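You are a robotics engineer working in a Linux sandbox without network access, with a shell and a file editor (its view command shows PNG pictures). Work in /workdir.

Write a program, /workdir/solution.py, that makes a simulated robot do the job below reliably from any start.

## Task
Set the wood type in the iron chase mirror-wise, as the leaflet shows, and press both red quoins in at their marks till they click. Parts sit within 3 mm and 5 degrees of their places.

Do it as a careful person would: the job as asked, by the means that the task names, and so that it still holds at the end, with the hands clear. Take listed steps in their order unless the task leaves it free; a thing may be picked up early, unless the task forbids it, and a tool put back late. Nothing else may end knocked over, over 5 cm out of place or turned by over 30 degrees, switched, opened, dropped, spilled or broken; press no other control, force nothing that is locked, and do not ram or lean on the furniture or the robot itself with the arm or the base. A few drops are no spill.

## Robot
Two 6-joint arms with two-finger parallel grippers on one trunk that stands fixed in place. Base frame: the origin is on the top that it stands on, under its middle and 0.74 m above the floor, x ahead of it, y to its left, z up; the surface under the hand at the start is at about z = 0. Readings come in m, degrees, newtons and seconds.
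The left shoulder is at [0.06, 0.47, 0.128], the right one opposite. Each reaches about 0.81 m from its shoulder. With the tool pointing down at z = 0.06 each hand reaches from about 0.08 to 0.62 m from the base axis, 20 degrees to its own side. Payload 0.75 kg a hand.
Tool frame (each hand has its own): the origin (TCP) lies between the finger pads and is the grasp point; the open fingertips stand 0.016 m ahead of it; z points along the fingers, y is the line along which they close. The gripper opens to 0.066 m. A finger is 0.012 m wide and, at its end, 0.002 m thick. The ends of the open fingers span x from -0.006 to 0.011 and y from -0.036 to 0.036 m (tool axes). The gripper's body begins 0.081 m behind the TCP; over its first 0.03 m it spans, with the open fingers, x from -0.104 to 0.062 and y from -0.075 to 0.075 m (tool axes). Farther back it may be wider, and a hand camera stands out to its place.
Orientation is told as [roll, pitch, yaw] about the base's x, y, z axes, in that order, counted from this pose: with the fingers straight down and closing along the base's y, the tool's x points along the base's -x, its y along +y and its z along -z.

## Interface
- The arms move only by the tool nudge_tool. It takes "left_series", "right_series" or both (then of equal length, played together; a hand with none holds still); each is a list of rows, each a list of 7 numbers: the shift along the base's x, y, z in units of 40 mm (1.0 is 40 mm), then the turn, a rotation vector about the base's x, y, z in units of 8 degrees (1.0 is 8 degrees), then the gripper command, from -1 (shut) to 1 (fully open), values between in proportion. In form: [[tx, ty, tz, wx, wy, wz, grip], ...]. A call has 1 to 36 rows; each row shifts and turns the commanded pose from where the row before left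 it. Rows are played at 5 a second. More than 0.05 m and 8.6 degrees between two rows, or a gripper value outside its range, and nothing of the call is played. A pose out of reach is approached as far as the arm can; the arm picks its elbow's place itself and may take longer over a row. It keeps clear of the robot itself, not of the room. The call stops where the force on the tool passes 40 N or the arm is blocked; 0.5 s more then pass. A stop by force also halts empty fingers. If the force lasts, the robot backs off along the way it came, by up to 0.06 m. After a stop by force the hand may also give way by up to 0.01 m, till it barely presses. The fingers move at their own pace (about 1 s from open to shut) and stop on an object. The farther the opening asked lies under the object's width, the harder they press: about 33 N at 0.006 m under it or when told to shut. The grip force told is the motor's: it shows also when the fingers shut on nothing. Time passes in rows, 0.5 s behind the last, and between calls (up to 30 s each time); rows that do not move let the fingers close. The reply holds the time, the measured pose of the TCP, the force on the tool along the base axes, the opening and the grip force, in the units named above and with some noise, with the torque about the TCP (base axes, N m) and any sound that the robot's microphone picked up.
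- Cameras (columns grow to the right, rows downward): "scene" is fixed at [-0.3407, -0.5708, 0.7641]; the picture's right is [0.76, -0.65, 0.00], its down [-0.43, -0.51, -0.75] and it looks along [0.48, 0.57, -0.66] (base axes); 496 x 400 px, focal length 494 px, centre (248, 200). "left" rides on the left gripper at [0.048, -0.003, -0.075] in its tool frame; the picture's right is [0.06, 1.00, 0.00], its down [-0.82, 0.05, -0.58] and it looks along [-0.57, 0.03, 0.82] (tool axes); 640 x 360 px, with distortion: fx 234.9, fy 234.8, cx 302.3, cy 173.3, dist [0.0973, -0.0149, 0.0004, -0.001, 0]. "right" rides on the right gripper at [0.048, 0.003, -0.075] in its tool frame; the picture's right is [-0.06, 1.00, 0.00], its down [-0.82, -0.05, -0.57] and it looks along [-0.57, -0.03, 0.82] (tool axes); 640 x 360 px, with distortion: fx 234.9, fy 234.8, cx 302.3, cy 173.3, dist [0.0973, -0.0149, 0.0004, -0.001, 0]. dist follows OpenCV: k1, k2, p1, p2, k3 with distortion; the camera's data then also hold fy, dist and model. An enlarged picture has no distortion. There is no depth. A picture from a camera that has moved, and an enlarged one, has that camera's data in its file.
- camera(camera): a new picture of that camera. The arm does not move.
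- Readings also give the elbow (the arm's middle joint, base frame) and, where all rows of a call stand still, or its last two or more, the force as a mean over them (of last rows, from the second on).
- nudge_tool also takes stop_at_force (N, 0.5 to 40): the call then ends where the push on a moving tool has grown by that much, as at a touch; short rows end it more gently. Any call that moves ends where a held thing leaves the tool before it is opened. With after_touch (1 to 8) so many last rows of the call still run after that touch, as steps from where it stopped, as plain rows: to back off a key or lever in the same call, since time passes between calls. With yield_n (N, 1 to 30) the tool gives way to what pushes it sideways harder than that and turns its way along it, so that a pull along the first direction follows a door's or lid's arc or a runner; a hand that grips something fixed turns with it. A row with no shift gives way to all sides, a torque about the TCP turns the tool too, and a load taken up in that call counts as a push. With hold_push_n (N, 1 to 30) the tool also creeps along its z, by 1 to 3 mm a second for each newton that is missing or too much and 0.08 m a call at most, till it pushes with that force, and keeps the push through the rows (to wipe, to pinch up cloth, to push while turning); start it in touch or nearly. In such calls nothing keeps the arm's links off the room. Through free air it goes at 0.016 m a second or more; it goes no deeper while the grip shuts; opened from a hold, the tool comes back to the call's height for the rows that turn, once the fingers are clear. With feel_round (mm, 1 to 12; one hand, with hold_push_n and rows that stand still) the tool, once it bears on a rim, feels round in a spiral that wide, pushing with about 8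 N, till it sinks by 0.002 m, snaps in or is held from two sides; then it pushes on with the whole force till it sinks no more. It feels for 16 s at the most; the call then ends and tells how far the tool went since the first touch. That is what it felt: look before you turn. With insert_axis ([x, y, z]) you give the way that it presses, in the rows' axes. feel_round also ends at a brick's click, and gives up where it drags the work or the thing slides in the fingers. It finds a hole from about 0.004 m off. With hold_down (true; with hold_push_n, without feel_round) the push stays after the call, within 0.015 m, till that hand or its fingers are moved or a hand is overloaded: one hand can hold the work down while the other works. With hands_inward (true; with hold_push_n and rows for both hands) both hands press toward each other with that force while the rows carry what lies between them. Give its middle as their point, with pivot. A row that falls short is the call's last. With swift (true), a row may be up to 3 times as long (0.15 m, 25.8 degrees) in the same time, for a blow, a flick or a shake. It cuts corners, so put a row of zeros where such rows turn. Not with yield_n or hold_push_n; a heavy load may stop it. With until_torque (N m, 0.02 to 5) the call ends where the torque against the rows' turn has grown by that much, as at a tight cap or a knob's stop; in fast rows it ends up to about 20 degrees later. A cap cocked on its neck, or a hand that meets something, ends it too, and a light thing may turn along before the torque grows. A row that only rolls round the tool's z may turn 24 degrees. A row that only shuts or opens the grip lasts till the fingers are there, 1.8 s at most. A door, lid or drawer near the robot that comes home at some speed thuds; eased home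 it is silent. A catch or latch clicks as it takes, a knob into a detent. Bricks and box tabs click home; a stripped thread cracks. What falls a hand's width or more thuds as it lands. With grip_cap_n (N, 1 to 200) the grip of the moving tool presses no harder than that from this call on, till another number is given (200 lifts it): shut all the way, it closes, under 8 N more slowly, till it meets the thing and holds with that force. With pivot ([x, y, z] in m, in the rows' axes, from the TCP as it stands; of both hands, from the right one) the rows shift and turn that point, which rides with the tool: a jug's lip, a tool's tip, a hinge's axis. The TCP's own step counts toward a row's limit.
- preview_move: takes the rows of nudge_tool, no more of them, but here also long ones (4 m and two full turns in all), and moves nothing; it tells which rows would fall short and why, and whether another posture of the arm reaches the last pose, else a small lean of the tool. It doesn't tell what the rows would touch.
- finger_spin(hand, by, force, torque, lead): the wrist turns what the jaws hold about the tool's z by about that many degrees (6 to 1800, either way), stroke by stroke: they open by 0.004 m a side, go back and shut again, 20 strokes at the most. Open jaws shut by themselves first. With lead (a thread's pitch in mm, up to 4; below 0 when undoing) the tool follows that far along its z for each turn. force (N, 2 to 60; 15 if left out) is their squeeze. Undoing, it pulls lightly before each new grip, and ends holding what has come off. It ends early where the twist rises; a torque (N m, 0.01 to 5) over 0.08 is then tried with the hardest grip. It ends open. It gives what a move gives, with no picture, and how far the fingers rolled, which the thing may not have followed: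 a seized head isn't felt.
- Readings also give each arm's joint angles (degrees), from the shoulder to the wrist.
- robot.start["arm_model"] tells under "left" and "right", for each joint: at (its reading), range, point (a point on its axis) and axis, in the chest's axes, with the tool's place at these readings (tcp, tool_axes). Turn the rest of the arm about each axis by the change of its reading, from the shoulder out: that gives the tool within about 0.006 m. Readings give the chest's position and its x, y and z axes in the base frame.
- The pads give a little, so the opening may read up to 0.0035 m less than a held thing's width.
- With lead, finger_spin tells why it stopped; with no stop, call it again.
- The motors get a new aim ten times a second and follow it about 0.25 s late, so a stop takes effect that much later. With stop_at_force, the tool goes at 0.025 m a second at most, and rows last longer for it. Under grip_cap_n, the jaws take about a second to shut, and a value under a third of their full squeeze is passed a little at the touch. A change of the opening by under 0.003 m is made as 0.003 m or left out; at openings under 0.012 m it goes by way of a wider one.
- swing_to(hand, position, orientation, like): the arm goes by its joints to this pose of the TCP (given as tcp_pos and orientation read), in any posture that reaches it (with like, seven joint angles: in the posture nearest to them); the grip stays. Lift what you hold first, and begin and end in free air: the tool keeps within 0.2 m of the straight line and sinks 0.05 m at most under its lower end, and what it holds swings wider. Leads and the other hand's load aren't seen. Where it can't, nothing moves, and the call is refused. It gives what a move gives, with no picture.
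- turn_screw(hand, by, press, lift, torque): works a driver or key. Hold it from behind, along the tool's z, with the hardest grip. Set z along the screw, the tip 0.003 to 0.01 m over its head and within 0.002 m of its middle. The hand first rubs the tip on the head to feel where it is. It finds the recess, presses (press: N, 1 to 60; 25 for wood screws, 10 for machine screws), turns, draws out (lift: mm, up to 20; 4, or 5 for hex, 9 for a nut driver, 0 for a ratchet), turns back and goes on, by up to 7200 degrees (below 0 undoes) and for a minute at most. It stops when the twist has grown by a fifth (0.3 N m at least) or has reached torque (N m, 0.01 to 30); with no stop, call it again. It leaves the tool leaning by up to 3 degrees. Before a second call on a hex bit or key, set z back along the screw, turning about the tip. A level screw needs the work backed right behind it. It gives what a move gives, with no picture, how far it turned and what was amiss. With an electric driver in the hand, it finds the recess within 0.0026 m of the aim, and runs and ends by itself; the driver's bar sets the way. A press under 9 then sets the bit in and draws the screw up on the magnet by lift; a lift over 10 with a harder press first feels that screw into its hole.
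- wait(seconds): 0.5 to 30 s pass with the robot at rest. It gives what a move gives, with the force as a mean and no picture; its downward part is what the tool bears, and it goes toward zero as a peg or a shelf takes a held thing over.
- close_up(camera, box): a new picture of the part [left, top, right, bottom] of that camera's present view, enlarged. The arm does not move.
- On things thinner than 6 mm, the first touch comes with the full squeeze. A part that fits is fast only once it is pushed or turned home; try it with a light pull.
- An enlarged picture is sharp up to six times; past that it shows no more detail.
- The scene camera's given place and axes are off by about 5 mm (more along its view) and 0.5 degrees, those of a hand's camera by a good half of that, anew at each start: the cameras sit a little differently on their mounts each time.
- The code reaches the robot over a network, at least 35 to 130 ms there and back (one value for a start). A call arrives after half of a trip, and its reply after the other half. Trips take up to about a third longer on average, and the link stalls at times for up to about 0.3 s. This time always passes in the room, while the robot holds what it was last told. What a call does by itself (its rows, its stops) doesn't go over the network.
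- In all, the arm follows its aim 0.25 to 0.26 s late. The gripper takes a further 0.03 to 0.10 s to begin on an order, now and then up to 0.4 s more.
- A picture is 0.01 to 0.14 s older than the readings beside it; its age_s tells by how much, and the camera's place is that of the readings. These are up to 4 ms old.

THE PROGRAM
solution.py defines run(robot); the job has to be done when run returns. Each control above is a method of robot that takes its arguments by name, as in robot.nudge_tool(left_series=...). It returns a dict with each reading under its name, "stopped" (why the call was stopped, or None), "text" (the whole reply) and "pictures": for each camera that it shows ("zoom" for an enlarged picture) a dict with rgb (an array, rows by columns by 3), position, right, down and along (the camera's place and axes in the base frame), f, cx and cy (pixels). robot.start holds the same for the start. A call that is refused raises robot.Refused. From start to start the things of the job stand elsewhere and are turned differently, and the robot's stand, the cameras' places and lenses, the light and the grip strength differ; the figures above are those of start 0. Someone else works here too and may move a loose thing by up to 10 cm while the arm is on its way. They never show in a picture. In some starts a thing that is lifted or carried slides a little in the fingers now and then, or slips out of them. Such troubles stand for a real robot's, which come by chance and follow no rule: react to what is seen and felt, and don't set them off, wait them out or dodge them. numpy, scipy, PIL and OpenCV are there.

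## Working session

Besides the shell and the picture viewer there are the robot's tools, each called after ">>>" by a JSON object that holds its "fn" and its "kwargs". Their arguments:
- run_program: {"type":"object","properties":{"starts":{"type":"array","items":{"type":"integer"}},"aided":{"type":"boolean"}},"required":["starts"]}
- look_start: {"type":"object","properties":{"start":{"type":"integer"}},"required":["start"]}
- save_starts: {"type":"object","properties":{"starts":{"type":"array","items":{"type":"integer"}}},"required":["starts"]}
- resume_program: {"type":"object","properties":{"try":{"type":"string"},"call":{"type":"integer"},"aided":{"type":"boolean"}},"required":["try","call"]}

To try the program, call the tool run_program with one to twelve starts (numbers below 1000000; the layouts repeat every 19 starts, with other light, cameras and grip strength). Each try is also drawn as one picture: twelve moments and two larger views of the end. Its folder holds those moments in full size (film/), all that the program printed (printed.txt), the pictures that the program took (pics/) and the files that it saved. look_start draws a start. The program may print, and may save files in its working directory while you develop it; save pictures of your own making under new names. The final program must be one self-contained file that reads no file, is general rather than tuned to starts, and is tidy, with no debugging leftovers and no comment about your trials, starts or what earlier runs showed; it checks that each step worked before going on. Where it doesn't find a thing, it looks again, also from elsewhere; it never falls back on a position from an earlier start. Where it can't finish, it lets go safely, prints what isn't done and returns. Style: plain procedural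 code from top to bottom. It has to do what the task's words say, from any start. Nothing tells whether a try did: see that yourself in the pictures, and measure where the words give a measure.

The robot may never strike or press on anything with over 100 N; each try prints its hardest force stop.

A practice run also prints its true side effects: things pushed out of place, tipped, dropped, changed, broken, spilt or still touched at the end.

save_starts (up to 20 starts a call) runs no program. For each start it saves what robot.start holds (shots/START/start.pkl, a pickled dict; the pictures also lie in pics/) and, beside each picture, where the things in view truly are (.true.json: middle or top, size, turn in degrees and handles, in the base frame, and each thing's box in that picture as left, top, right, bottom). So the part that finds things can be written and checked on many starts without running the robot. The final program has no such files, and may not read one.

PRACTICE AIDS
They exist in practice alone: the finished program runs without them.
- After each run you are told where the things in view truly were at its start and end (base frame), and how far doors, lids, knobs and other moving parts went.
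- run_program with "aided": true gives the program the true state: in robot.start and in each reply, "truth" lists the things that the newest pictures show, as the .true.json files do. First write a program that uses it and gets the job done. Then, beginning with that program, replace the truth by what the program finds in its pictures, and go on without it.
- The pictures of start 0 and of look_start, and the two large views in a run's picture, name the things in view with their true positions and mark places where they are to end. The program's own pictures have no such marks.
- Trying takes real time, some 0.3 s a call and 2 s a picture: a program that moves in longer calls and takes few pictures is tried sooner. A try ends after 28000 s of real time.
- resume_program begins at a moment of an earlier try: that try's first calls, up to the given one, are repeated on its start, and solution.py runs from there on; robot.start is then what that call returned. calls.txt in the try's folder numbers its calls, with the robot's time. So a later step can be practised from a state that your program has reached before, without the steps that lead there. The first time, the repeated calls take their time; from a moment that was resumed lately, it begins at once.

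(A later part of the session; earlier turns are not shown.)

```bash
cd /workdir && cat src/e_parts.py
```

```text
# ---------------------------------------------------------------- the parts

# Each letter's block width, then the loops of its raised face as seen from above, in tenths of a mm.
LETTERS = {
    '&': (35.7, '94 181 48 199 18 201 -12 199 -42 192 -60 184 -80 169 -98 139 -101 119 -100 99 -94 80 -78 55 '
                '-33 19 -62 -31 -87 -4 -118 19 -164 -29 -143 -46 -125 -63 -102 -100 -159 -197 -47 -198 -33 -177 '
                '-13 -189 15 -199 40 -202 70 -201 99 -194 134 -173 158 -136 165 -87 162 -57 150 -24 136 -3 117 14 '
                '91 31 122 89 128 118 121 152 110 169',
          '53 -34 62 -61 64 -96 61 -121 55 -134 38 -143 23 -144 5 -134 -2 -123',
          '10 145 22 138 23 127 16 103 0 75 -12 91 -16 106 -16 121 -12 136 0 145'),
    'E': (21.7, '94 200 94 -200 -94 -200 -94 -125 0 -125 0 -36 -88 -36 -88 42 0 42 0 123 -92 123 -92 200'),
    'I': (13.8, '55 200 55 -200 -55 -200 -55 200'),
    'K': (30.0, '136 200 136 -200 30 -200 30 -10 -30 -200 -136 -200 -70 15 -132 200 -30 200 30 30 30 200'),
    'N': (32.4, '-148 201 -30 201 -30 10 23 201 148 201 148 -201 30 -201 30 -3 -28 -201 -148 -201'),
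    'O': (30.9, '0 201 -42 199 -71 191 -99 178 -114 166 -127 150 -138 122 -141 87 -141 -87 -138 -122 -127 -150 '
                '-114 -166 -99 -178 -71 -191 -42 -199 0 -201 42 -199 71 -191 99 -178 114 -166 127 -150 138 -122 '
                '141 -87 141 87 138 122 127 150 114 166 99 178 71 191 42 199',
          '0 128 14 125 22 117 26 105 26 -105 22 -117 14 -125 0 -128 -14 -125 -22 -117 -26 -105 -26 105 -22 117 '
          '-14 125'),
    'P': (27.9, '125 201 125 -201 23 -201 23 -42 -35 -42 -60 -37 -83 -28 -102 -12 -116 14 -124 48 -126 83 -121 123 '
                '-113 147 -101 169 -82 185 -59 195 -20 201',
          '23 127 23 31 -3 33 -16 40 -20 49 -23 74 -21 104 -15 118 -8 124'),
    'R': (29.5, '134 201 134 -201 23 -201 23 -18 -1 -20 -11 -23 -18 -37 -18 -201 -125 -201 -125 -38 -121 -23 '
                '-110 -5 -91 9 -110 24 -120 35 -128 53 -133 93 -130 123 -125 148 -117 166 -108 178 -91 190 -63 199 '
                '-38 201',
          '23 126 23 53 -9 54 -17 59 -24 73 -25 98 -21 118 -12 126'),
    'S': (26.3, '20 201 -15 200 -40 197 -76 181 -88 171 -101 150 -110 126 -114 84 -17 84 -17 113 -8 125 1 128 11 127 '
                '20 123 25 114 23 99 13 83 -68 16 -93 -9 -109 -34 -116 -58 -118 -83 -114 -118 -102 -156 -75 -185 '
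                '-52 -195 -33 -200 17 -200 52 -194 75 -184 100 -160 112 -133 116 -113 117 -50 23 -50 22 -106 18 -120 '
                '10 -126 -5 -128 -14 -125 -23 -108 -22 -88 -13 -59 8 -37 85 26 108 58 116 87 116 117 104 155 95 167 '
                '77 184 45 197'),
    'T': (24.8, '-110 201 110 201 110 124 50 124 50 -201 -50 -201 -50 124 -110 124')}
BEVEL, TYPE_LENGTH, SHOULDER, TYPE_HEIGHT = 0.6, 42.0, 20.0, 23.0


def new_kind(name, colour, size, solids, marks, half_turns, bevel=BEVEL):
    """A kind of part; it looks the same after a half turn about each of the given axes."""
    half = np.array(size) / 2
    middle = shift(z=half[2])
    outline = rect(-half[0], half[0], -half[1], half[1])
    return Record(name=name, colour=colour, size=np.array(size), solids=solids, marks=marks, bevel=bevel,
                  middle=middle, box=prism(outline, 0, size[2])[0],
                  corners=np.array([(x, y, z) for x, y in outline for z in (0, size[2])]),
                  turns=[np.eye(4)] + [middle @ turn(axis * np.pi) @ inv(middle) for axis in half_turns])


def plain_kind(name, colour, width, length, height):
    solid, edges = prism(rect(-width / 2, width / 2, -length / 2, length / 2), 0, height)
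    return new_kind(name, colour, (width, length, height), [solid], marks_on(np.concatenate(edges), 1), (Z, X, Y))


def letter_kind(letter):
    width, *loops = LETTERS[letter]
    loops = [np.array(loop.split(), float).reshape(-1, 2) / 10 for loop in loops]
    face = np.concatenate([prism(loop, 0, TYPE_HEIGHT + BEVEL)[1][0] for loop in loops])
    face[:, 2] = Z
    hull = cv2.approxPolyDP(cv2.convexHull(loops[0].astype(np.float32)), 0.3, True)[:, 0]
    body = plain_kind(letter, 'wood', width, TYPE_LENGTH, SHOULDER)
    return new_kind('letter ' + letter, 'wood', (width, TYPE_LENGTH, TYPE_HEIGHT),
                    body.solids + [prism(hull, SHOULDER, TYPE_HEIGHT)[0]], np.r_[body.marks, marks_on(face, 1)],
                    [Z] * (letter in 'IO'))


def quoin_kind():
    profile = [(-6.4, 0), (6.4, 0), (8, 6), (8, 21), (7, 22), (-7, 22), (-8, 21), (-8, 6)]
    solid, edges = prism(profile, -22, 22, turn(X * np.pi / 2))
    return new_kind('quoin', 'red', (16, 44, 22), [solid], marks_on(np.concatenate(edges), 1), [Z], 0)


TYPE = {letter: letter_kind(letter) for letter in LETTERS}
WIDE, NARROW = (plain_kind(name + ' spacer', 'grey', width, TYPE_LENGTH, 16)
                for name, width in (('wide', 26.2), ('narrow', 16.3)))
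THIN, THICK = (plain_kind(name + ' reglet', 'wood', 171.8, width, 16) for name, width in (('thin', 8), ('thick', 13)))
QUOIN = quoin_kind()
KINDS = [*TYPE.values(), WIDE, NARROW, THIN, THICK, QUOIN]

# The forme as the leaflet shows it from above: each row from left to right, and the reglet below it.
ROWS = (([TYPE['&'], WIDE, *(TYPE[letter] for letter in 'STOP')], THIN),
        ([NARROW, *(TYPE[letter] for letter in 'STNIRP')], THICK))
NEEDED = [kind for row, reglet in ROWS for kind in (*row, reglet)] + [QUOIN, QUOIN]


def middle_of(kind, pose):
    return (pose @ kind.middle)[:3, 3]


def grounded(kind, pose, level=0):
    """The pose moved up or down till the part touches this level."""
    return shift(z=level - apply(pose, kind.corners)[:, 2].min()) @ pose


def ways_to_lie(kind, tumbled):
    """The part standing on the origin: upright, and on those other faces that come into question."""
    turns = [0 * Y] + [Y * np.pi / 2] * (tumbled or kind is QUOIN)
    if tumbled:
        turns += [X * np.pi / 2] + [Y * np.pi] * (len(kind.turns) < 4)
        turns += [-Y * np.pi / 2, -X * np.pi / 2] * (len(kind.turns) < 2)
    return [grounded(kind, turn(vector) @ inv(kind.middle)) for vector in turns]


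def looseness(kind, pose, level, height, tilt, yaw):
    """How far a part's pose may be off, told in the base's axes about the part's middle."""
    return carried(inv(pose) @ shift(*middle_of(kind, pose)), sigmas(level, level, height, tilt, tilt, yaw))


def merit(found):
    return found.hits - 0.35 * len(found.marks) - found.strain


def fit_part(view, kind, guess, spread, others=(), reach=3.0):
    """Fits a part, seeking its edges up to reach (mm) from where they are guessed."""
    scale = view.focal[0] / np.linalg.norm(middle_of(kind, guess) - view.camera[:3, 3])
    found = fit(view, kind, guess, spread, np.geomspace(max(4, reach * scale), 2, 4).round(), others)
    found.kind = kind
    return found


# ---------------------------------------------------------------- what else stands on the table

def column(radius, low, high, T):
    angles = np.arange(8) * np.pi / 4
    return prism(np.c_[np.cos(angles), np.sin(angles)] * radius * 1.05, low, high, T)[0]


def leaflet_model():
    sheet = turn(Y * 30 * DEG) @ turn(-Y * np.pi / 2) @ turn(-Z * np.pi / 2)
    edges = np.concatenate([prism(outline, -1, 0, sheet)[1][0] for outline in (
        rect(-210, 210, 0, 297), [(-196, 26), (-83, 13), (-74, 87), (-185, 99)],
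        [(-61, 38), (54, 26), (61, 100), (-53, 112)], rect(73, 196, 22, 106))])
    tent = prism([(0, 0), (297, 0), (148, 257)], -210, 210, turn(X * np.pi / 2))[0]
    return Record(bevel=0, solids=[], marks=marks_on(edges, 4), tent=tent)


LEAFLET = leaflet_model()
TRUNK = [column(43, 0, 50, np.eye(4)), column(24, 0, 500, shift(z=24) @ turn(-Y * 14 * DEG))] + [
    column(radius, 0, height, shift(60, y)) for y in (470, -470) for radius, height in ((96, 22), (62, 170))]


def grown(solids, margin):
    return [solid + (0, 0, 0, margin) for solid in solids]


def find_leaflet(job):
    """Fits the leaflet, which stands behind the chase, in the views that show most of it."""
    guess = upright(job.chase[0, 3] + 240, job.chase[1, 3], 0, 0)
    views = sorted(job.views, key=lambda view: -len(visible_marks(view, LEAFLET, guess)))
    best = max((search(view, LEAFLET, guess, sigmas(16, 35, 1.5, 0.2, 0.5, 6), 8) for view in views[:6]), key=merit)
    job.leaflet = (moved(best.pose, LEAFLET.tent) if best.share > 0.6
                   else prism(rect(-45, 300, -300, 300), 0, 260, guess)[0])
    return best


def solids_of(parts):
    return [moved(part.pose, part.kind.box) for part in parts]


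def fixtures(job):
    return TRUNK + [job.leaflet] + [moved(job.chase, solid) for solid in CHASE.solids]


# ---------------------------------------------------------------- finding the parts

PLANE = 12          # the height at which pictures are laid flat, above what the parts lie on


def bare(view, points, solids):
    """Which of these points the view shows with none of the solids before or behind them."""
    eye = view.camera[:3, 3]
    return ~hidden(eye + (points - eye) * (eye[2] / (eye[2] - points[:, 2:])), eye, solids)


def patches(view, known):
    """What a view shows that is neither bare table nor one of the known solids."""
    eye = view.camera[:3, 3]
    box = (max(eye[0] - 260, -34), min(eye[0] + 260, 640), max(eye[1] - 260, -660), min(eye[1] + 260, 660))
    image, seen = from_above(view, box, PLANE, 1)
    if seen.sum() < 5000:
        return []
    inner = cv2.erode(seen.astype(np.uint8), np.ones((9, 9))) > 0
    image = np.log(image + 8)
    image -= np.median(image[seen], axis=0)
    light = image.mean(2)
    masks = {'warm': seen & (image[..., 0] - image[..., 2] > 0.26) & (light > -1.7),
             'grey': inner & (np.hypot(cv2.Sobel(light, -1, 1, 0), cv2.Sobel(light, -1, 0, 1)) > 0.25)}
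    result = []
    for colour, mask in masks.items():
        points = np.c_[box[0] + columns, box[2] + rows, np.full(len(rows), PLANE)]
        free = bare(view, points, known)
        mask[rows[~free], columns[~free]] = False
        count, labels = cv2.connectedComponents(cv2.dilate(mask.astype(np.uint8), np.ones((9, 9))))
        for label in range(1, count):
            own = free & (labels[rows, columns] == label)
            if own.sum() < 60 or np.ptp(points[own], axis=0).max() > (100 if colour == 'grey' else 260):
                continue
            red, green, blue = image[rows[own], columns[own]].mean(0)
            cut = (~inner[labels == label]).mean()
            result.append(Record(view=view, points=points[own],
                                 colour=colour if colour == 'grey' else 'red' if red + blue > 2 * green + 0.35 else 'wood',
                                 rank=np.hypot(*(points[own].mean(0) - eye)[:2]) + 150 * (cut > 0) + 400 * cut
                                 + 1000 * (colour == 'grey')))
    return result


def match(view, kinds, points, level=0, tumbled=False, others=()):
    """The kind and pose of a part, lying on this level, that fits best round the given points."""
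    eye, middle = view.camera[:3, 3], np.round(points.mean(0))
    spots = cv2.convexHull(np.round((points - middle)[:, :2] / 2).astype(np.int32) + 100)
    spots = 2 * (np.argwhere(cv2.fillConvexPoly(np.zeros((200, 200), np.uint8), spots, 1))[:, ::-1] - 100)
    size = abs(spots).max() + 110
    image, seen = from_above(view, (middle[0] - size, middle[0] + size, middle[1] - size, middle[1] + size),
                             level + PLANE, 1)
    maps = np.where(seen, edge_maps(image, 2.5) - 0.4, 0)
    guesses = []
    for kind in kinds:
        sparse = Record(**{**vars(kind), 'marks': kind.marks[::3]})
        for rest in ways_to_lie(kind, tumbled):
            tries = []
            for yaw in np.arange(0, 2 * np.pi, 6 / kind.size.max()):
                T = upright(middle[0], middle[1], level, yaw) @ rest
                marks = visible_marks(view, sparse, T)
                ends = apply(T, np.stack([marks[:, 0], marks[:, 0] + marks[:, 1]])) - eye
                flat = (eye + ends * (level + PLANE - eye[2]) / ends[..., 2:] - middle)[..., :2]
                u, v = (np.round(flat[0]).astype(int) + spots[:, None] + size).clip(0, 2 * size - 1).transpose(2, 0, 1)
                scores = maps[direction_index((flat[1] - flat[0])[:, ::-1] * (1, -1)), v, u].sum(1)
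                tries.append((scores.max(), yaw, shift(*spots[scores.argmax()]) @ T))
            _, yaw, _ = best = max(tries, key=lambda one: one[0])
            reverse = max((one for one in tries if np.cos(one[1] - yaw) < 0), key=lambda one: one[0])
            guesses += [(score, kind, T) for score, _, T in (best, reverse)]
    results = sorted((fit_part(view, kind, T, looseness(kind, T, 2.5, 2, 0.5, 4), others)
                      for _, kind, T in sorted(guesses, key=lambda guess: -guess[0])[:10]), key=merit)
    results[-1].rivals = {found.kind.name: merit(results[-1]) - merit(found) for found in results}
    results[-1].lead = merit(results[-1]) - merit(results[-2])
    return results[-1]


def convincing(view, found):
    """Whether a fit lies on enough edges and, for a spacer, on a light grey face."""
    if found.share < 0.55 or found.hits < 1.3 * found.kind.size[:2].sum():
        return False
    if found.kind.colour != 'grey':
        return True
    middle = middle_of(found.kind, found.pose)
    face, table = (np.log(np.median(image[seen], axis=0) + 8) if seen.any() else np.zeros(3) for image, seen in (
        from_above(view, (middle[0] - half, middle[0] + half, middle[1] - half, middle[1] + half), 16, half / 12)
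        for half in (6, 60)))
    return (face - table).mean() > -0.35 and np.ptp(face - table) < 0.13


def find_parts(job, views, kinds=KINDS, tumbled=False):
    """Adds the parts that these views show and that are not yet known."""
    known, tried = grown(fixtures(job), 9), []
    for patch in sorted((patch for view in views for patch in patches(view, known)), key=lambda patch: patch.rank):
        while True:
            points = patch.points[bare(patch.view, patch.points, grown(solids_of(job.parts), 7))]
            if len(points) < max(60, 0.25 * len(patch.points)):
                break
            long = np.ptp(points, axis=0).max() > 60
            choice = [kind for kind in kinds if kind.colour == patch.colour and (long or kind.size[0] < 60)]
            if not choice or sum(np.linalg.norm(spot - points.mean(0)) < 15 for spot in tried) > 2:
                break
            tried.append(points.mean(0))
            found = match(patch.view, choice, points, 0, tumbled, solids_of(job.parts))
            middle = middle_of(found.kind, found.pose)
            if not convincing(patch.view, found) or any((solid @ np.r_[middle, -1] < 4).all()
                                                        for solid in solids_of(job.parts)):
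                break
            job.parts.append(Record(kind=found.kind, pose=grounded(found.kind, found.pose), rivals=found.rivals,
                                    sure=False, place=None))
```

```bash
cd /workdir && cat src/f_plan.py
```

```text
# ---------------------------------------------------------------- planning

HOVER = 45          # how far above its grip the hand comes and goes
TABLE = np.array([(0, 0, 1, 0.0)])
FINGER_POINTS = np.array([(x, y, z) for z in (0, 5, 10, 16, 23, 32, 45, 60)
                          for x in np.linspace(-5 - 0.36 * z, 5 + 0.2 * z, 3) for y in (0.1 * z, 2 + 0.45 * z)]
                         + [(27, 24, 61), (-32, 36, 75), (18, 30, 84)])
BODY_POINTS = np.array([(x, y * side, z) for side in (1, -1) for x, y, z in (
    (62, 21, 79), (75, 21, 98), (75, 21, 140), (25, 75, 97), (-35, 75, 97), (25, 75, 130), (-35, 75, 130),
    (-72, 45, 97), (-108, 18, 97), (-108, 18, 135), (30, 35, 190), (-30, 35, 190), (30, 30, 250), (-30, 30, 250))])


def hand_points(opening):
    finger = FINGER_POINTS + Y * opening / 2
    return np.r_[finger, finger * (1, -1, 1), BODY_POINTS]


def part_points(kind):
    x, y = (np.linspace(-size / 2, size / 2, int(size / 12) + 2) for size in kind.size[:2])
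    return np.stack(np.meshgrid(x, y, (0, kind.size[2])), -1).reshape(-1, 3)


def stacked(solids):
    return np.array([np.resize(solid, (10, 4)) for solid in solids])


def clearance(points, solids):
    """For each point, how far it is from the nearest of the stacked solids at least."""
    return (solids[..., :3] @ points.T - solids[..., 3:]).max(1).min(0)


def room_without(job, part):
    """The solids that the hand has to keep off while it deals with this part."""
    return stacked(solids_of(other for other in job.parts if other is not part) + grown([job.leaflet], 8)
                   + [moved(job.chase, solid) for solid in CHASE.solids] + grown(TRUNK, 10))


def hand_room(hand, opening, room):
    points = apply(hand, hand_points(opening))
    body = len(BODY_POINTS)
    gaps = clearance(points, room)
    return min(gaps[:-body].min(), gaps[-body:].min() - 7, points[-body:, 2].min() - 7)


def trunk_room(hand, opening):
    return clearance(apply(hand, hand_points(opening)), stacked(TRUNK)).min()


def awkwardness(arm, hand):
    """How badly a pose suits the arm; infinite where it is out of reach."""
    q = joints_to(arm, shift(z=HOVER) @ hand)
    if np.any((q < LOWEST + 4 * DEG) | (q > HIGHEST - 5 * DEG)):
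        return np.inf
    _, _, elbow, _, pitch, roll = q / DEG
    excess = np.array([(55 - elbow) / 12, (35 - pitch) / 12, (pitch - 105) / 8, (abs(roll) - 145) / 12,
                       np.arccos(min(hand[2, 2], 1)) / DEG / 22])
    return (excess.clip(0) ** 2).sum()


def cost_at(arm, hand, opening, room):
    cost = awkwardness(arm, hand)
    if cost == np.inf:
        return cost
    gap = hand_room(hand, opening, room)
    return cost + (max(0, 11 - gap) / 4) ** 2 if gap > 1 else np.inf


def route(job, arm, goal):
    """The stops of a way through free air to the goal, drawn in and lifted as far as need be."""
    room = room_without(job, arm.load and arm.load.part)

    def gap(hand):
        gaps = [hand_room(hand, arm.opening if arm.load is None else arm.width, room)]
        if arm.load:
            points = apply(hand @ inv(arm.load.grip), part_points(arm.load.part.kind))
            gaps += [clearance(points, room).min(), points[:, 2].min()]
        return min(gaps)

    def drawn_in(hand, reach, lift):
        line = (hand[:3, 3] - arm.shoulder) * (1, 1, 0)
        radius = np.linalg.norm(line)
        return shift(*line * (np.clip(radius, 240, reach) / radius - 1) + Z * lift) @ hand

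    enough = min(9, gap(arm.hand) - 1, gap(goal) - 1)
    best = (-np.inf, [goal])
    for detour in (None, (480, 25), (400, 25), (320, 25), (400, 80), (280, 80)):
        stops = [drawn_in(hand, *detour) for hand in (arm.hand, goal) if detour] + [goal]
        if all(within_reach(arm, stop) for stop in stops):
            hands = [hand_at(arm, q) for start, end in zip([arm.hand] + stops, stops)
                     for q in path(arm, start, end, 70)]
            least = min(gap(hand) if trunk_room(hand, arm.width) > 30 or apart(hand, goal)[0] < 90
                        or apart(hand, arm.hand)[0] < 90 else 0 for hand in hands)
            if least >= enough:
                return stops
            best = max(best, (least, stops), key=lambda one: one[0])
    return best[1]


def travel(job, arm, goal):
    for other in job.arms:
        if other is not arm and apart(other.hand, station(other, *REST))[0] > 30:
            for stop in route(job, other, station(other, *REST)):
                move(other, stop, 200)
    for stop in route(job, arm, goal):
        move(arm, stop, 120 if arm.load else 200)


def allowed(arm, hand, opening):
    """Whether the robot, which keeps clear of itself, lets the hand go there."""
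    if trunk_room(hand, opening) > 40:
        return True
    line = (hand[:3, 3] - arm.shoulder) * (1, 1, 0)
    stops = [shift(*line * (300 / np.linalg.norm(line) - 1) + Z * 90) @ hand, shift(z=HOVER) @ hand, hand]
    aims = [tool_at(arm, q) for start, end in zip([arm.hand] + stops, stops) for q in path(arm, start, end, 500)]
    rows = [row[:6] + [2 * opening / OPEN - 1] for row in rows_for(arm, aims, 10)]
    return 'short' not in arm.robot.preview_move(**{arm.name + '_series': rows})['text']


def span(kind, grip):
    """The part's width between the jaws."""
    return abs(grip[:3, 1]) @ kind.size


def open_for(kind, grip):
    return min(span(kind, grip) + 14, OPEN)


def setting_grips(kind):
    """The grips (the hand in the part's frame) with which a part can go into the chase."""
    height = 14 if kind is QUOIN else 11 if kind is THICK else kind.size[2] / 2 - 0.5
    leans = (0, 10, -10) + (20, -20) * (kind is not QUOIN and kind is not THICK)
    return [shift(z=height + 0.04 * abs(lean)) @ turn(Z * yaw) @ turn(Y * lean * DEG)
            for yaw in (0, np.pi) for lean in leans]


def moving_grips(kind, pose):
    """The grips with which a part can be lifted from wherever it lies."""
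    grips = []
    up = pose[2, :3]
    for jaws in np.r_[np.eye(3), -np.eye(3)]:
        if abs(jaws) @ kind.size < 50 and abs(jaws @ up) < 0.6:
            level = np.eye(4)
            level[:3, 0] = np.cross(jaws, up) / np.linalg.norm(np.cross(jaws, up))
            level[:3, 1:3] = np.c_[jaws, np.cross(level[:3, 0], jaws)]
            depth = abs(level[:3, 2]) @ kind.size / 2
            level[:3, 3] = kind.middle[:3, 3] + level[:3, 2] * max(depth - 13, 7.5 - depth, 0)
            grips += [level @ turn(Y * lean * DEG) for lean in (0, 15, -15, 27, -27, 38, -36, 47)]
    return grips


def uprightness(kind, pose):
    """The part's pose, told in that one of its like-looking ways which stands most upright."""
    return max((pose @ half for half in kind.turns), key=lambda T: round(T[2, 2], 3))


def free_rests(job, kind, room, count, tumbled):
    """Poses on free table in which the part could be put down, with a cost for being cramped."""
    faces = ways_to_lie(kind, True)[:3 if tumbled else 1]
    points = part_points(kind)
    for _ in range(12 * count):
        x, y, yaw = job.dice.uniform(30, 480), job.dice.normal(0, 170), job.dice.uniform(-np.pi, np.pi)
        pose = upright(x, y, 0, yaw) @ faces[job.dice.integers(len(faces))]
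        corners = apply(pose, points)
        gap = clearance(corners, room).min()
        if gap > 12 and corners[:, 0].min() > 0 and abs(y) < 450:
            yield pose, (max(0, 28 - gap) / 10) ** 2
            count -= 1
            if not count:
                return


def plan(job, part, slot):
    """The next step for a part: an arm, a grip, and a pose on the table unless it goes straight in."""
    kind = part.kind
    part.pose = uprightness(kind, part.pose)
    room = room_without(job, part)
    outside = stacked(grown([job.leaflet], 15) + grown(TRUNK, 32))
    endings = []
    for arm in job.arms:
        for grip in setting_grips(kind):
            hand = job.chase @ slot.start @ grip
            cost = cost_at(arm, hand, span(kind, grip) + 5, outside) + awkwardness(arm, hand)
            endings += [(cost, arm, grip, half) for half in kind.turns[:2] if cost < np.inf]
    endings.sort(key=lambda ending: ending[0])

    def straight_in(pose, ask):
        best = Record(cost=np.inf)
        for cost, arm, grip, half in endings if pose[2, 2] > 0.98 else ():
            if cost < best.cost:
                hand, opening = pose @ half @ grip, open_for(kind, grip)
                cost += cost_at(arm, hand, opening, room)
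                if cost < best.cost and (allowed(arm, hand, opening) if ask else trunk_room(hand, opening) > 32):
                    best = Record(cost=cost, arm=arm, grip=grip, half=half, rest=None)
        return best

    best = straight_in(part.pose, True)
    if best.cost < 6:
        return best
    picks = sorted(((cost_at(arm, part.pose @ grip, open_for(kind, grip), room), arm, grip)
                    for arm in job.arms for grip in moving_grips(kind, part.pose)), key=lambda pick: pick[0])
    picks = [(cost, arm, grip) for cost, arm, grip in picks
             if cost < np.inf and allowed(arm, part.pose @ grip, open_for(kind, grip))]
    rests = [(cramp + 5 + min(straight_in(pose, False).cost, 40 - 15 * pose[2, 2] + abs(pose[1, 3]) / 40), pose)
             for pose, cramp in free_rests(job, kind, room, 350, part.pose[2, 2] < -0.5)]
    for ahead, pose in sorted(rests, key=lambda rest: rest[0]):
        for cost, arm, grip in picks:
            if cost + ahead >= best.cost:
                break
            put = way_down(arm, kind, grip, pose, room)
            if cost + ahead + put.cost < best.cost:
                best = Record(cost=cost + ahead + put.cost, arm=arm, grip=grip, half=np.eye(4), rest=put)
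    if best.cost == np.inf:
        raise Trouble('no hand can get at the %s' % kind.name)
    return best


def way_down(arm, kind, grip, pose, room):
    """How to let go of a part so that it comes to lie in this pose; it may tip the last few degrees."""
    best = Record(cost=np.inf)
    lean = np.arctan2(-(pose @ grip)[2, 0], (pose @ grip)[2, 2]) / DEG
    if abs((pose @ grip)[2, 1]) > 0.1:
        return best
    for tip in (0, 8, 15) if abs(lean) > 30 else (0,):
        if -40 < lean - tip * np.sign(lean) < 52:
            release = grounded(kind, pose @ grip @ turn(-Y * tip * np.sign(lean) * DEG) @ inv(grip))
            hand, opening = release @ grip, open_for(kind, grip)
            cost = cost_at(arm, hand, opening, room) + (tip / 10) ** 2
            if cost < best.cost and trunk_room(hand, opening) > 32:
                best = Record(cost=cost, pose=pose, release=release)
    return best
```

```bash
cd /workdir && cat src/g_hand.py src/h_run.py dev/hooks.py
```

```text
# ---------------------------------------------------------------- handling

def around(kind, pose, margin):
    return apply(pose, kind.corners + margin * np.sign(kind.corners - kind.middle[:3, 3]) * (1, 1, 0.3))


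def in_the_way(job, part):
    """The solids that may hide a part."""
    return solids_of(other for other in job.parts if other is not part) + [moved(job.chase, solid)
                                                                          for solid in CHASE.solids]


def nearest_like(kind, pose, expected):
    return min((pose @ half for half in kind.turns), key=lambda T: apart(T, expected)[1])


def identify(job, arm, part):
    """Makes sure, from close by, what the part is and how it lies; returns its pose as this arm sees it."""
    find_parts(job, [look(arm)])
    kind, level = part.kind, apply(part.pose, part.kind.corners)[:, 2].min()
    view = look(arm, around(kind, part.pose, 16))
    found = fit_part(view, kind, part.pose, looseness(kind, part.pose, 3, 2.5, 0.6, 3), in_the_way(job, part), 4)
    if not part.sure or not convincing(view, found) or found.share < 0.65:
        kinds = [other for other in KINDS if other.colour == kind.colour and (other.size[0] > 60) == (kind.size[0] > 60)]
        points = middle_of(kind, part.pose) + [x * part.pose[:3, 0] * max(1, kind.size[0] / 40) + y * part.pose[:3, 1]
                                               + z * part.pose[:3, 2] for x in (-9, 9) for y in (-9, 9) for z in (-9, 9)]
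        again = match(view, kinds, points, level, kind is QUOIN, in_the_way(job, part))
        found = max(again, found, key=merit)
    note('identify', part, found, view)
    if not convincing(view, found):
        lose(job, part)
        raise Trouble('the %s is not where it was' % kind.name)
    seen = nearest_like(found.kind, found.pose, part.pose)
    distance, angle = apart(seen @ found.kind.middle, part.pose @ kind.middle)
    part.kind, part.pose, part.sure = found.kind, grounded(found.kind, seen, level), True
    if found.kind is not kind or distance > 9 or angle > 8 * DEG:
        raise Trouble('the %s lies otherwise than thought' % found.kind.name)
    return seen


def lose(job, part):
    """Notes that a part has gone from its place, so that it is sought round there."""
    job.parts = [other for other in job.parts if other is not part]
    job.lost.append(Record(kind=part.kind, spot=middle_of(part.kind, part.pose)))


def check_grip(job, arm):
    """Measures how the held part sits between the fingers."""
    kind, grip = arm.load.part.kind, arm.load.grip
    if arm.width < span(kind, grip) - 4:
        raise Trouble('the %s has slipped out' % kind.name)
    guess = arm.hand @ inv(grip)
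    view = look(arm, around(kind, guess, 7) if kind.size[0] < 60 else None)
    found = fit_part(view, kind, guess, carried(grip, sigmas(1.5, 0.4, 1.5, 0.6, 1.5, 0.6)), reach=2.5)
    if found.share < 0.6:
        found = max(found, *(fit_part(view, kind, T, carried(grip, sigmas(2, 0.4, 2, 0.6, 4, 0.6)))
                             for T in (arm.hand @ shift(x, 0, z) @ turn(Y * pitch * DEG) @ inv(grip)
                                       for x in (-4, 0, 4) for z in (0, -4) for pitch in range(-24, 25, 8))), key=merit)
    note('grip', arm.load.part, found, view)
    if found.share < 0.45:
        raise Trouble('the %s cannot be made out in the hand' % kind.name)
    arm.load.grip = inv(found.pose) @ view.hand


def pick_up(job, arm, part, grip):
    kind = part.kind
    arm.opening = OPEN
    hover = shift(z=HOVER) @ part.pose @ grip
    lookout = shift(z=20) @ hover @ shift(x=50)
    long = kind.size[0] > 60 and cost_at(arm, shift(z=-30) @ lookout, OPEN, room_without(job, part)) < 30
    travel(job, arm, lookout if long else hover)
    count = len(job.parts)
    seen = identify(job, arm, part)
    if len(job.parts) > count and hand_room(seen @ grip, open_for(kind, grip), room_without(job, part)) < 1:
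        raise Trouble('something has come to lie beside the %s' % kind.name)
    arm.opening = open_for(kind, grip)
    move(arm, shift(z=20) @ seen @ grip, 80)
    view = look(arm, around(kind, seen, 7) if kind.size[0] < 60 else None)
    found = fit_part(view, kind, seen, looseness(kind, seen, 1, 1, 0.3, 0.5), in_the_way(job, part), 2.5)
    note('second', part, found, view)
    if found.share < 0.45:
        raise Trouble('the %s is no longer below the hand' % kind.name)
    settle(arm, found.pose @ grip, 1.3, 50)
    grip = inv(found.pose) @ arm.hand
    set_jaws(arm, 0)
    if abs(arm.width + 1 - span(kind, grip)) > 3:
        raise Trouble('the jaws have missed the %s' % kind.name)
    square = min((turn(vector * np.pi / 2) for vector in np.r_[[0 * X], np.eye(3)[[0, 2]], -np.eye(3)[[0, 2]], [2 * Z]]),
                 key=lambda T: -T[:3, 1] @ grip[:3, 1])[:3, 1]
    grip[:3, :3] = turn(np.cross(grip[:3, 1], square))[:3, :3] @ grip[:3, :3]
    grip[:3, 3] -= square * (square @ (grip - kind.middle)[:3, 3])
    arm.load = Record(part=part, grip=grip)
    move(arm, shift(z=HOVER) @ arm.hand, 60)
    check_grip(job, arm)


def let_go(arm, pose, gap):
    """Stops pressing, opens the jaws by this gap and rises from the part, which is left in this pose."""
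    part = arm.load.part
    move(arm, arm.hand, 30, (0, 0, -0.3))
    set_jaws(arm, max(span(part.kind, arm.load.grip) + gap, 12.5))
    part.pose, arm.load = pose, None
    move(arm, shift(z=HOVER) @ arm.hand, 40)


def put_down(job, arm, rest):
    part = arm.load.part
    travel(job, arm, shift(z=HOVER) @ rest.release @ arm.load.grip)
    part.pose = arm.hand @ inv(arm.load.grip)
    find_parts(job, [look(arm)])
    if clearance(apply(rest.pose, part_points(part.kind)), room_without(job, part)).min() < 8:
        raise Trouble('the place for the %s is taken' % part.kind.name)
    check_grip(job, arm)
    hand = rest.release @ arm.load.grip
    move(arm, shift(z=6) @ hand, 60)
    move(arm, shift(z=-1.5) @ hand, 20, (0, 0, -1.5))
    let_go(arm, shift(*(arm.hand - hand)[:2, 3]) @ rest.pose, 12)


def see_chase(job, arm):
    """The chase's pose as this arm sees it from where it is."""
    view = look(arm)
    if arm.load:
        arm.load.part.pose = arm.hand @ inv(arm.load.grip)
    spread = carried(inv(job.chase) @ view.hand, sigmas(1, 1, 1, 0.25, 0.25, 0.25))
    found = fit(view, CHASE, job.chase, 2.5 * spread, (12, 6, 3, 2), solids_of(job.parts))
    if found.share < 0.6:
        found = max(found, search(view, CHASE, job.chase, 6 * spread, 8, solids_of(job.parts)), key=merit)
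    note('chase', None, found, view)
    if found.share < 0.5:
        raise Trouble('the chase cannot be made out')
    return found.pose


def measure_place(job, arm, chase, part, guess):
    """Where a part lies in the chase, from an enlarged picture; None if it is not near the guess."""
    kind, pose = part.kind, chase @ guess
    others = ([moved(chase @ other.place, other.kind.box) for other in job.parts
               if other.place is not None and other is not part] + [moved(chase, solid) for solid in CHASE.solids])
    view = look(arm, around(kind, pose, 8) if kind.size[0] < 60 else None)
    found = fit_part(view, kind, pose, looseness(kind, pose, 1.5, 1.5, 0.7, 1.5), others)
    note('place', part, found, view, inv(chase) @ found.pose)
    return inv(chase) @ found.pose if found.share > 0.5 else None


def new_slot(home, short=0, low=2.0, tilt=0):
    """Where a part belongs in the chase, and how it goes in.

    It is set down this much short of its place; before that it is pressed to the left,
    with its left end this low over the floor and tilted down by so many degrees.
    """
    return Record(home=home, start=shift(x=-short) @ home, low=low, tilt=tilt * DEG)


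def set_down(job, arm, slot):
    """Brings the held part down on the chase's floor, against what lies to its left."""
    part = arm.load.part
    left = apply(slot.start, part.kind.corners)[:, 1].max()
    leaning = shift(0, left, slot.low) @ turn(-X * slot.tilt) @ shift(y=-left) @ slot.start
    for attempt in range(4):
        hand = job.chase @ shift(0, -3.5, 35 - slot.low) @ leaning @ arm.load.grip
        if attempt:
            move(arm, shift(z=(hand - arm.hand)[2, 3]) @ arm.hand, 40)
        travel(job, arm, hand)
        check_grip(job, arm)
        chase = see_chase(job, arm)
        settle(arm, chase @ shift(0, -3.5, 24 - slot.low) @ leaning @ arm.load.grip, 1.2)
        settle(arm, chase @ shift(y=-3.5) @ leaning @ arm.load.grip, 1.2, 40)
        trace('low', inv(slot.start) @ inv(chase) @ arm.hand @ inv(arm.load.grip))
        press = chase[:3, 1] * (2.5 + attempt)
        move(arm, chase @ shift(y=0.3) @ leaning @ arm.load.grip, 20, press)
        trace('left', inv(slot.start) @ inv(chase) @ arm.hand @ inv(arm.load.grip))
        move(arm, chase @ shift(y=0.3) @ slot.start @ arm.load.grip, 15, press - 3 * Z)
        place = inv(chase) @ arm.hand @ inv(arm.load.grip)
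        trace('down', inv(slot.start) @ place)
        if apply(place, part.kind.corners[::2])[:, 2].max() < (5 if part.kind is QUOIN else 3.5):
            return chase, place
    raise Trouble('the %s does not go down into its place' % part.kind.name)


def press_home(arm, hand):
    """Presses down harder and harder till it clicks."""
    arm.heard = ''
    for force in (8, 14, 20, 25, 29, 33):
        move(arm, hand, 20, -force * Z)
        trace('press %d' % force, inv(hand) @ arm.hand, arm)
        if 'click' in arm.heard:
            return True
    return False


def insert(job, arm, slot):
    part = arm.load.part
    chase, place = set_down(job, arm, slot)
    if part.kind is QUOIN:
        part.clicked = press_home(arm, arm.hand)
        place = inv(chase) @ arm.hand @ inv(arm.load.grip)
    let_go(arm, job.chase @ place, 4)
    arm.opening = OPEN
    set_jaws(arm, OPEN)
    place = measure_place(job, arm, see_chase(job, arm), part, grounded(part.kind, place))
    if place is None:
        lose(job, part)
        raise Trouble('the %s is not where it was set down' % part.kind.name)
    part.pose = job.chase @ place
    miss = untwist(inv(slot.start) @ place)
    if np.linalg.norm(miss[3:]) > 4 * DEG or abs(miss[2]) > 3 or np.linalg.norm(miss[:2]) > 6:
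        raise Trouble('the %s does not sit right' % part.kind.name)
    part.place, part.slot = place, slot


def push_home(job, part):
    """Pushes a part toward the far wall with the tips of the shut fingers, leaning so that they touch it low."""
    half = part.kind.size[1] / 2
    y = part.place[1, 3]
    fingers = [turn(-Y * 28 * DEG) @ shift(x=-2) @ turn(Z * yaw) for yaw in (np.pi / 2, -np.pi / 2)]
    outside = stacked(grown([job.leaflet], 15) + grown(TRUNK, 25))
    behind, home = shift(part.place[0, 3] - half - 2.5, y, 7), shift(part.slot.home[0, 3] - half + 0.5, y, 7)
    _, arm, tips = min(((cost_at(arm, job.chase @ behind @ tips, 0, outside), arm, tips)
                        for arm in job.arms for tips in fingers), key=lambda way: way[0])
    arm.opening = OPEN
    if arm.width > 30 or apart(arm.hand, job.chase @ behind @ tips)[1] > 10 * DEG:
        travel(job, arm, job.chase @ shift(z=HOVER) @ behind @ tips)
        arm.chase = see_chase(job, arm)
        set_jaws(arm, 0)
    arm.opening = 0
    settle(arm, arm.chase @ shift(z=22) @ behind @ tips)
    settle(arm, arm.chase @ behind @ tips, 1.5, 30)
    move(arm, arm.chase @ home @ tips, 20, arm.chase[:3, 0] * 3)
    reached = (inv(arm.chase) @ arm.hand @ inv(tips))[0, 3]
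    trace('push ' + part.kind.name, inv(home) @ inv(arm.chase) @ arm.hand @ inv(tips))
    move(arm, arm.hand @ inv(tips) @ shift(x=-3) @ tips, 20, (0, 0, 0))
    move(arm, shift(z=26) @ arm.hand, 50)
    part.place = shift(x=min(reached + half, part.slot.home[0, 3]) - part.place[0, 3]) @ part.place
    part.pose = job.chase @ part.place


# ---------------------------------------------------------------- the job

def look_round(job, spot):
    """Wide views of the table round this spot."""
    arm = min(job.arms, key=lambda arm: np.linalg.norm((spot - arm.shoulder)[:2]))
    line = spot - arm.shoulder
    bearing, radius = -arm.side * np.arctan2(line[1], line[0]) / DEG, np.hypot(*line[:2])
    views = []
    for roll, aside, short in ((0, 0, 0), (90, 0, 0), (-90, 0, 0), (0, 0, 90), (45, -70, -30), (-45, 70, -30)):
        distance = np.clip(radius - short, 190, 480)
        hand = station(arm, bearing + aside / distance / DEG, distance, 170, roll)
        if cost_at(arm, shift(z=-HOVER) @ hand, OPEN, room_without(job, None)) < 20 and trunk_room(hand, OPEN) > 40:
            arm.opening = OPEN
            travel(job, arm, hand)
            views.append(look(arm))
    return views


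def choose(job, kind, slot):
    """A loose part that is of this kind, or else the likeliest to be; looks for more where there is none."""
    for attempt in range(3):
        while job.lost:
            lost = job.lost.pop()
            views = look_round(job, lost.spot)
            find_parts(job, views)
            find_parts(job, views, [lost.kind], True)
        loose = [part for part in job.parts if part.place is None and part.kind.colour == kind.colour]
        fitting = [part for part in loose if part.kind is kind]
        if fitting:
            return min(fitting, key=lambda part: abs(part.pose[1, 3] - (job.chase @ slot.home)[1, 3]))
        doubtful = [part for part in loose if not part.sure and part.rivals.get(kind.name, 999) < 60 + 1000 * attempt]
        if doubtful:
            part = min(doubtful, key=lambda part: part.rivals.get(kind.name, 999))
            part.kind = kind
            return part
        for arm in job.arms:
            arm.opening = OPEN
            travel(job, arm, station(arm, *REST))
            find_parts(job, survey(arm, 5 * (-1) ** attempt), tumbled=attempt > 0)
    raise Trouble('no %s is to be seen' % kind.name)


def recover(job):
    """Leaves both hands empty and in free air."""
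    for arm in job.arms:
        load = arm.load
        if load and arm.width < span(load.part.kind, load.grip) - 4:
            load.part.pose, arm.load = arm.hand @ inv(load.grip), None
            lose(job, load.part)
        if arm.load is None and 1 < arm.width < 50 and arm.opening == 0:
            set_jaws(arm, arm.width + 6)
        if arm.hand[2, 3] < 55:
            move(arm, shift(z=60 - arm.hand[2, 3]) @ arm.hand, 40)
        if arm.load:
            kind, room = load.part.kind, room_without(job, load.part)
            rests = [way_down(arm, kind, load.grip, pose, room) for pose, _ in free_rests(job, kind, room, 400, True)]
            put_down(job, arm, min(rests, key=lambda rest: rest.cost))


def set_part(job, kind, slot):
    for _ in range(14):
        try:
            recover(job)
            part = choose(job, kind, slot)
            step = plan(job, part, slot)
            tell(part, step)
            part.pose = part.pose @ step.half
            pick_up(job, step.arm, part, step.grip)
            if step.rest is None:
                insert(job, step.arm, slot)
                return part
            put_down(job, step.arm, step.rest)
        except Trouble as trouble:
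            print('Trying again:', trouble)
    raise Trouble('the %s is not set' % kind.name)


def get_bearings(job):
    for arm in job.arms:
        calibrate_camera(arm)
    for arm in job.arms:
        job.views += survey(arm)
    if not find_chase(job):
        raise Trouble('the chase is not to be seen')
    for arm in job.arms:
        calibrate_arm(job, arm)
    find_leaflet(job)
    find_parts(job, job.views)


def set_forme(job):
    far = DEPTH
    for (row, reglet), short in zip(ROWS, (6.5, 9)):
        left, parts = BREADTH, []
        for kind in row:
            home = upright(far - TYPE_LENGTH / 2, left - kind.size[0] / 2, 0, -np.pi / 2)
            parts.append(set_part(job, kind, new_slot(home, short, 14 if len(parts) == len(row) - 1 else 2.5)))
            left -= kind.size[0]
        far -= TYPE_LENGTH + reglet.size[1]
        home = upright(far + reglet.size[1] / 2, BREADTH - reglet.size[0] / 2, 0, -np.pi / 2)
        if reglet is THICK:
            for part in parts:
                push_home(job, part)
        push_home(job, set_part(job, reglet, new_slot(home, 6.3 if reglet is THICK else short + 11, 4, 4)))
        for part in parts:
            part.place = part.slot.home
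            part.pose = job.chase @ part.place
    for y in (MARK, -MARK):
        set_part(job, QUOIN, new_slot(shift((far - DEPTH) / 2, y + 0.4), 0, 3, 10))


def run(robot):
    job = Record(arms=[new_arm(robot, 'left', 1), new_arm(robot, 'right', -1)], views=[], sightings=[],
                 parts=[], lost=[], dice=np.random.default_rng(0))
    try:
        get_bearings(job)
        set_forme(job)
    except Trouble as trouble:
        print('Not done:', trouble)
    recover(job)
    for arm in job.arms:
        travel(job, arm, station(arm, *REST))
import pickle, numpy as np, cv2, time
np.set_printoptions(precision=2,suppress=True,linewidth=200)
def pack(r):
    d=dict(r)
    d['pictures']={c:{a:(cv2.imencode('.png',b)[1] if a=='rgb' else b) for a,b in p.items()} for c,p in r.get('pictures',{}).items()}
    return d
def unpack(r):
    d=dict(r)
    d['pictures']={c:{a:(cv2.imdecode(b,1) if a=='rgb' else b) for a,b in p.items()} for c,p in r.get('pictures',{}).items()}
    return d
class Recorder:
    def __init__(s,robot):
        s.robot=robot;s.start=robot.start;s.Refused=robot.Refused;s.f=open('log.pkl','wb');s.n=0;s.last=robot.start
        pickle.dump(('start',{},pack(robot.start)),s.f)
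    def __getattr__(s,name):
        if name.startswith('__'): raise AttributeError(name)
        def call(**k):
            r=getattr(s.robot,name)(**k);s.n+=1;s.last=r;pickle.dump((name,k,pack(r)),s.f);s.f.flush();return r
        return call
def read(run): return read_path(f'/workdir/runs/{run}/log.pkl')
def read_path(p):
    out=[]
    with open(p,'rb') as f:
        while True:
            try: out.append(pickle.load(f))
            except Exception: return out
class End(BaseException): pass
class Replay:
    class Refused(Exception): pass
    def __init__(s,run,strict=False):
        s.L=read(run);s.n=0;s.start=s.last=unpack(s.L[0][2]);s.strict=strict
    def __getattr__(s,name):
        if name.startswith('__'): raise AttributeError(name)
        def call(**k):
            s.n+=1
            if s.n>=len(s.L): raise End('log over')
            if s.L[s.n][0]!=name: raise End(f'diverged at {s.n}: {name} / {s.L[s.n][0]}')
            s.last=unpack(s.L[s.n][2]);return s.last
        return call
def montage(ims,path='/workdir/view/a.png',n=3,size=(640,360),labels=None):
    ims=[cv2.resize(i,size,interpolation=cv2.INTER_AREA) if size else i.copy() for i in ims]
    for k,i in enumerate(ims): cv2.putText(i,str(labels[k] if labels else k),(4,16),0,0.5,(0,255,0),1,cv2.LINE_AA)
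    while len(ims)%n: ims.append(ims[0]*0)
    cv2.imwrite(path,np.vstack([np.hstack(ims[i:i+n]) for i in range(0,len(ims),n)])[:,:,::-1])
def draw(S,view,found,im=None,k=1,mask=True):
    if im is None:
        im=((view.rgb/255.)**0.7*255).astype(np.uint8)
        if mask:
            cs,_=cv2.findContours(view.covered.astype(np.uint8),cv2.RETR_LIST,cv2.CHAIN_APPROX_NONE);cv2.drawContours(im,cs,-1,(0,120,255),1)
        im=cv2.resize(im,None,fx=k,fy=k,interpolation=cv2.INTER_CUBIC)
    if found is None or not len(found.marks): return im
    uv=S.project(view,S.apply(S.inv(view.camera)@found.pose,found.marks[:,0]))
    for i,p in enumerate(uv):
        c=(0,255,255) if not hasattr(found,'hit') else (0,255,0) if found.hit[i]>0.4 else (255,0,0)
        cv2.circle(im,tuple(np.round(((p+.5)*k-.5)*8).astype(int).tolist()),7,c,-1,cv2.LINE_AA,3)
    return im
```

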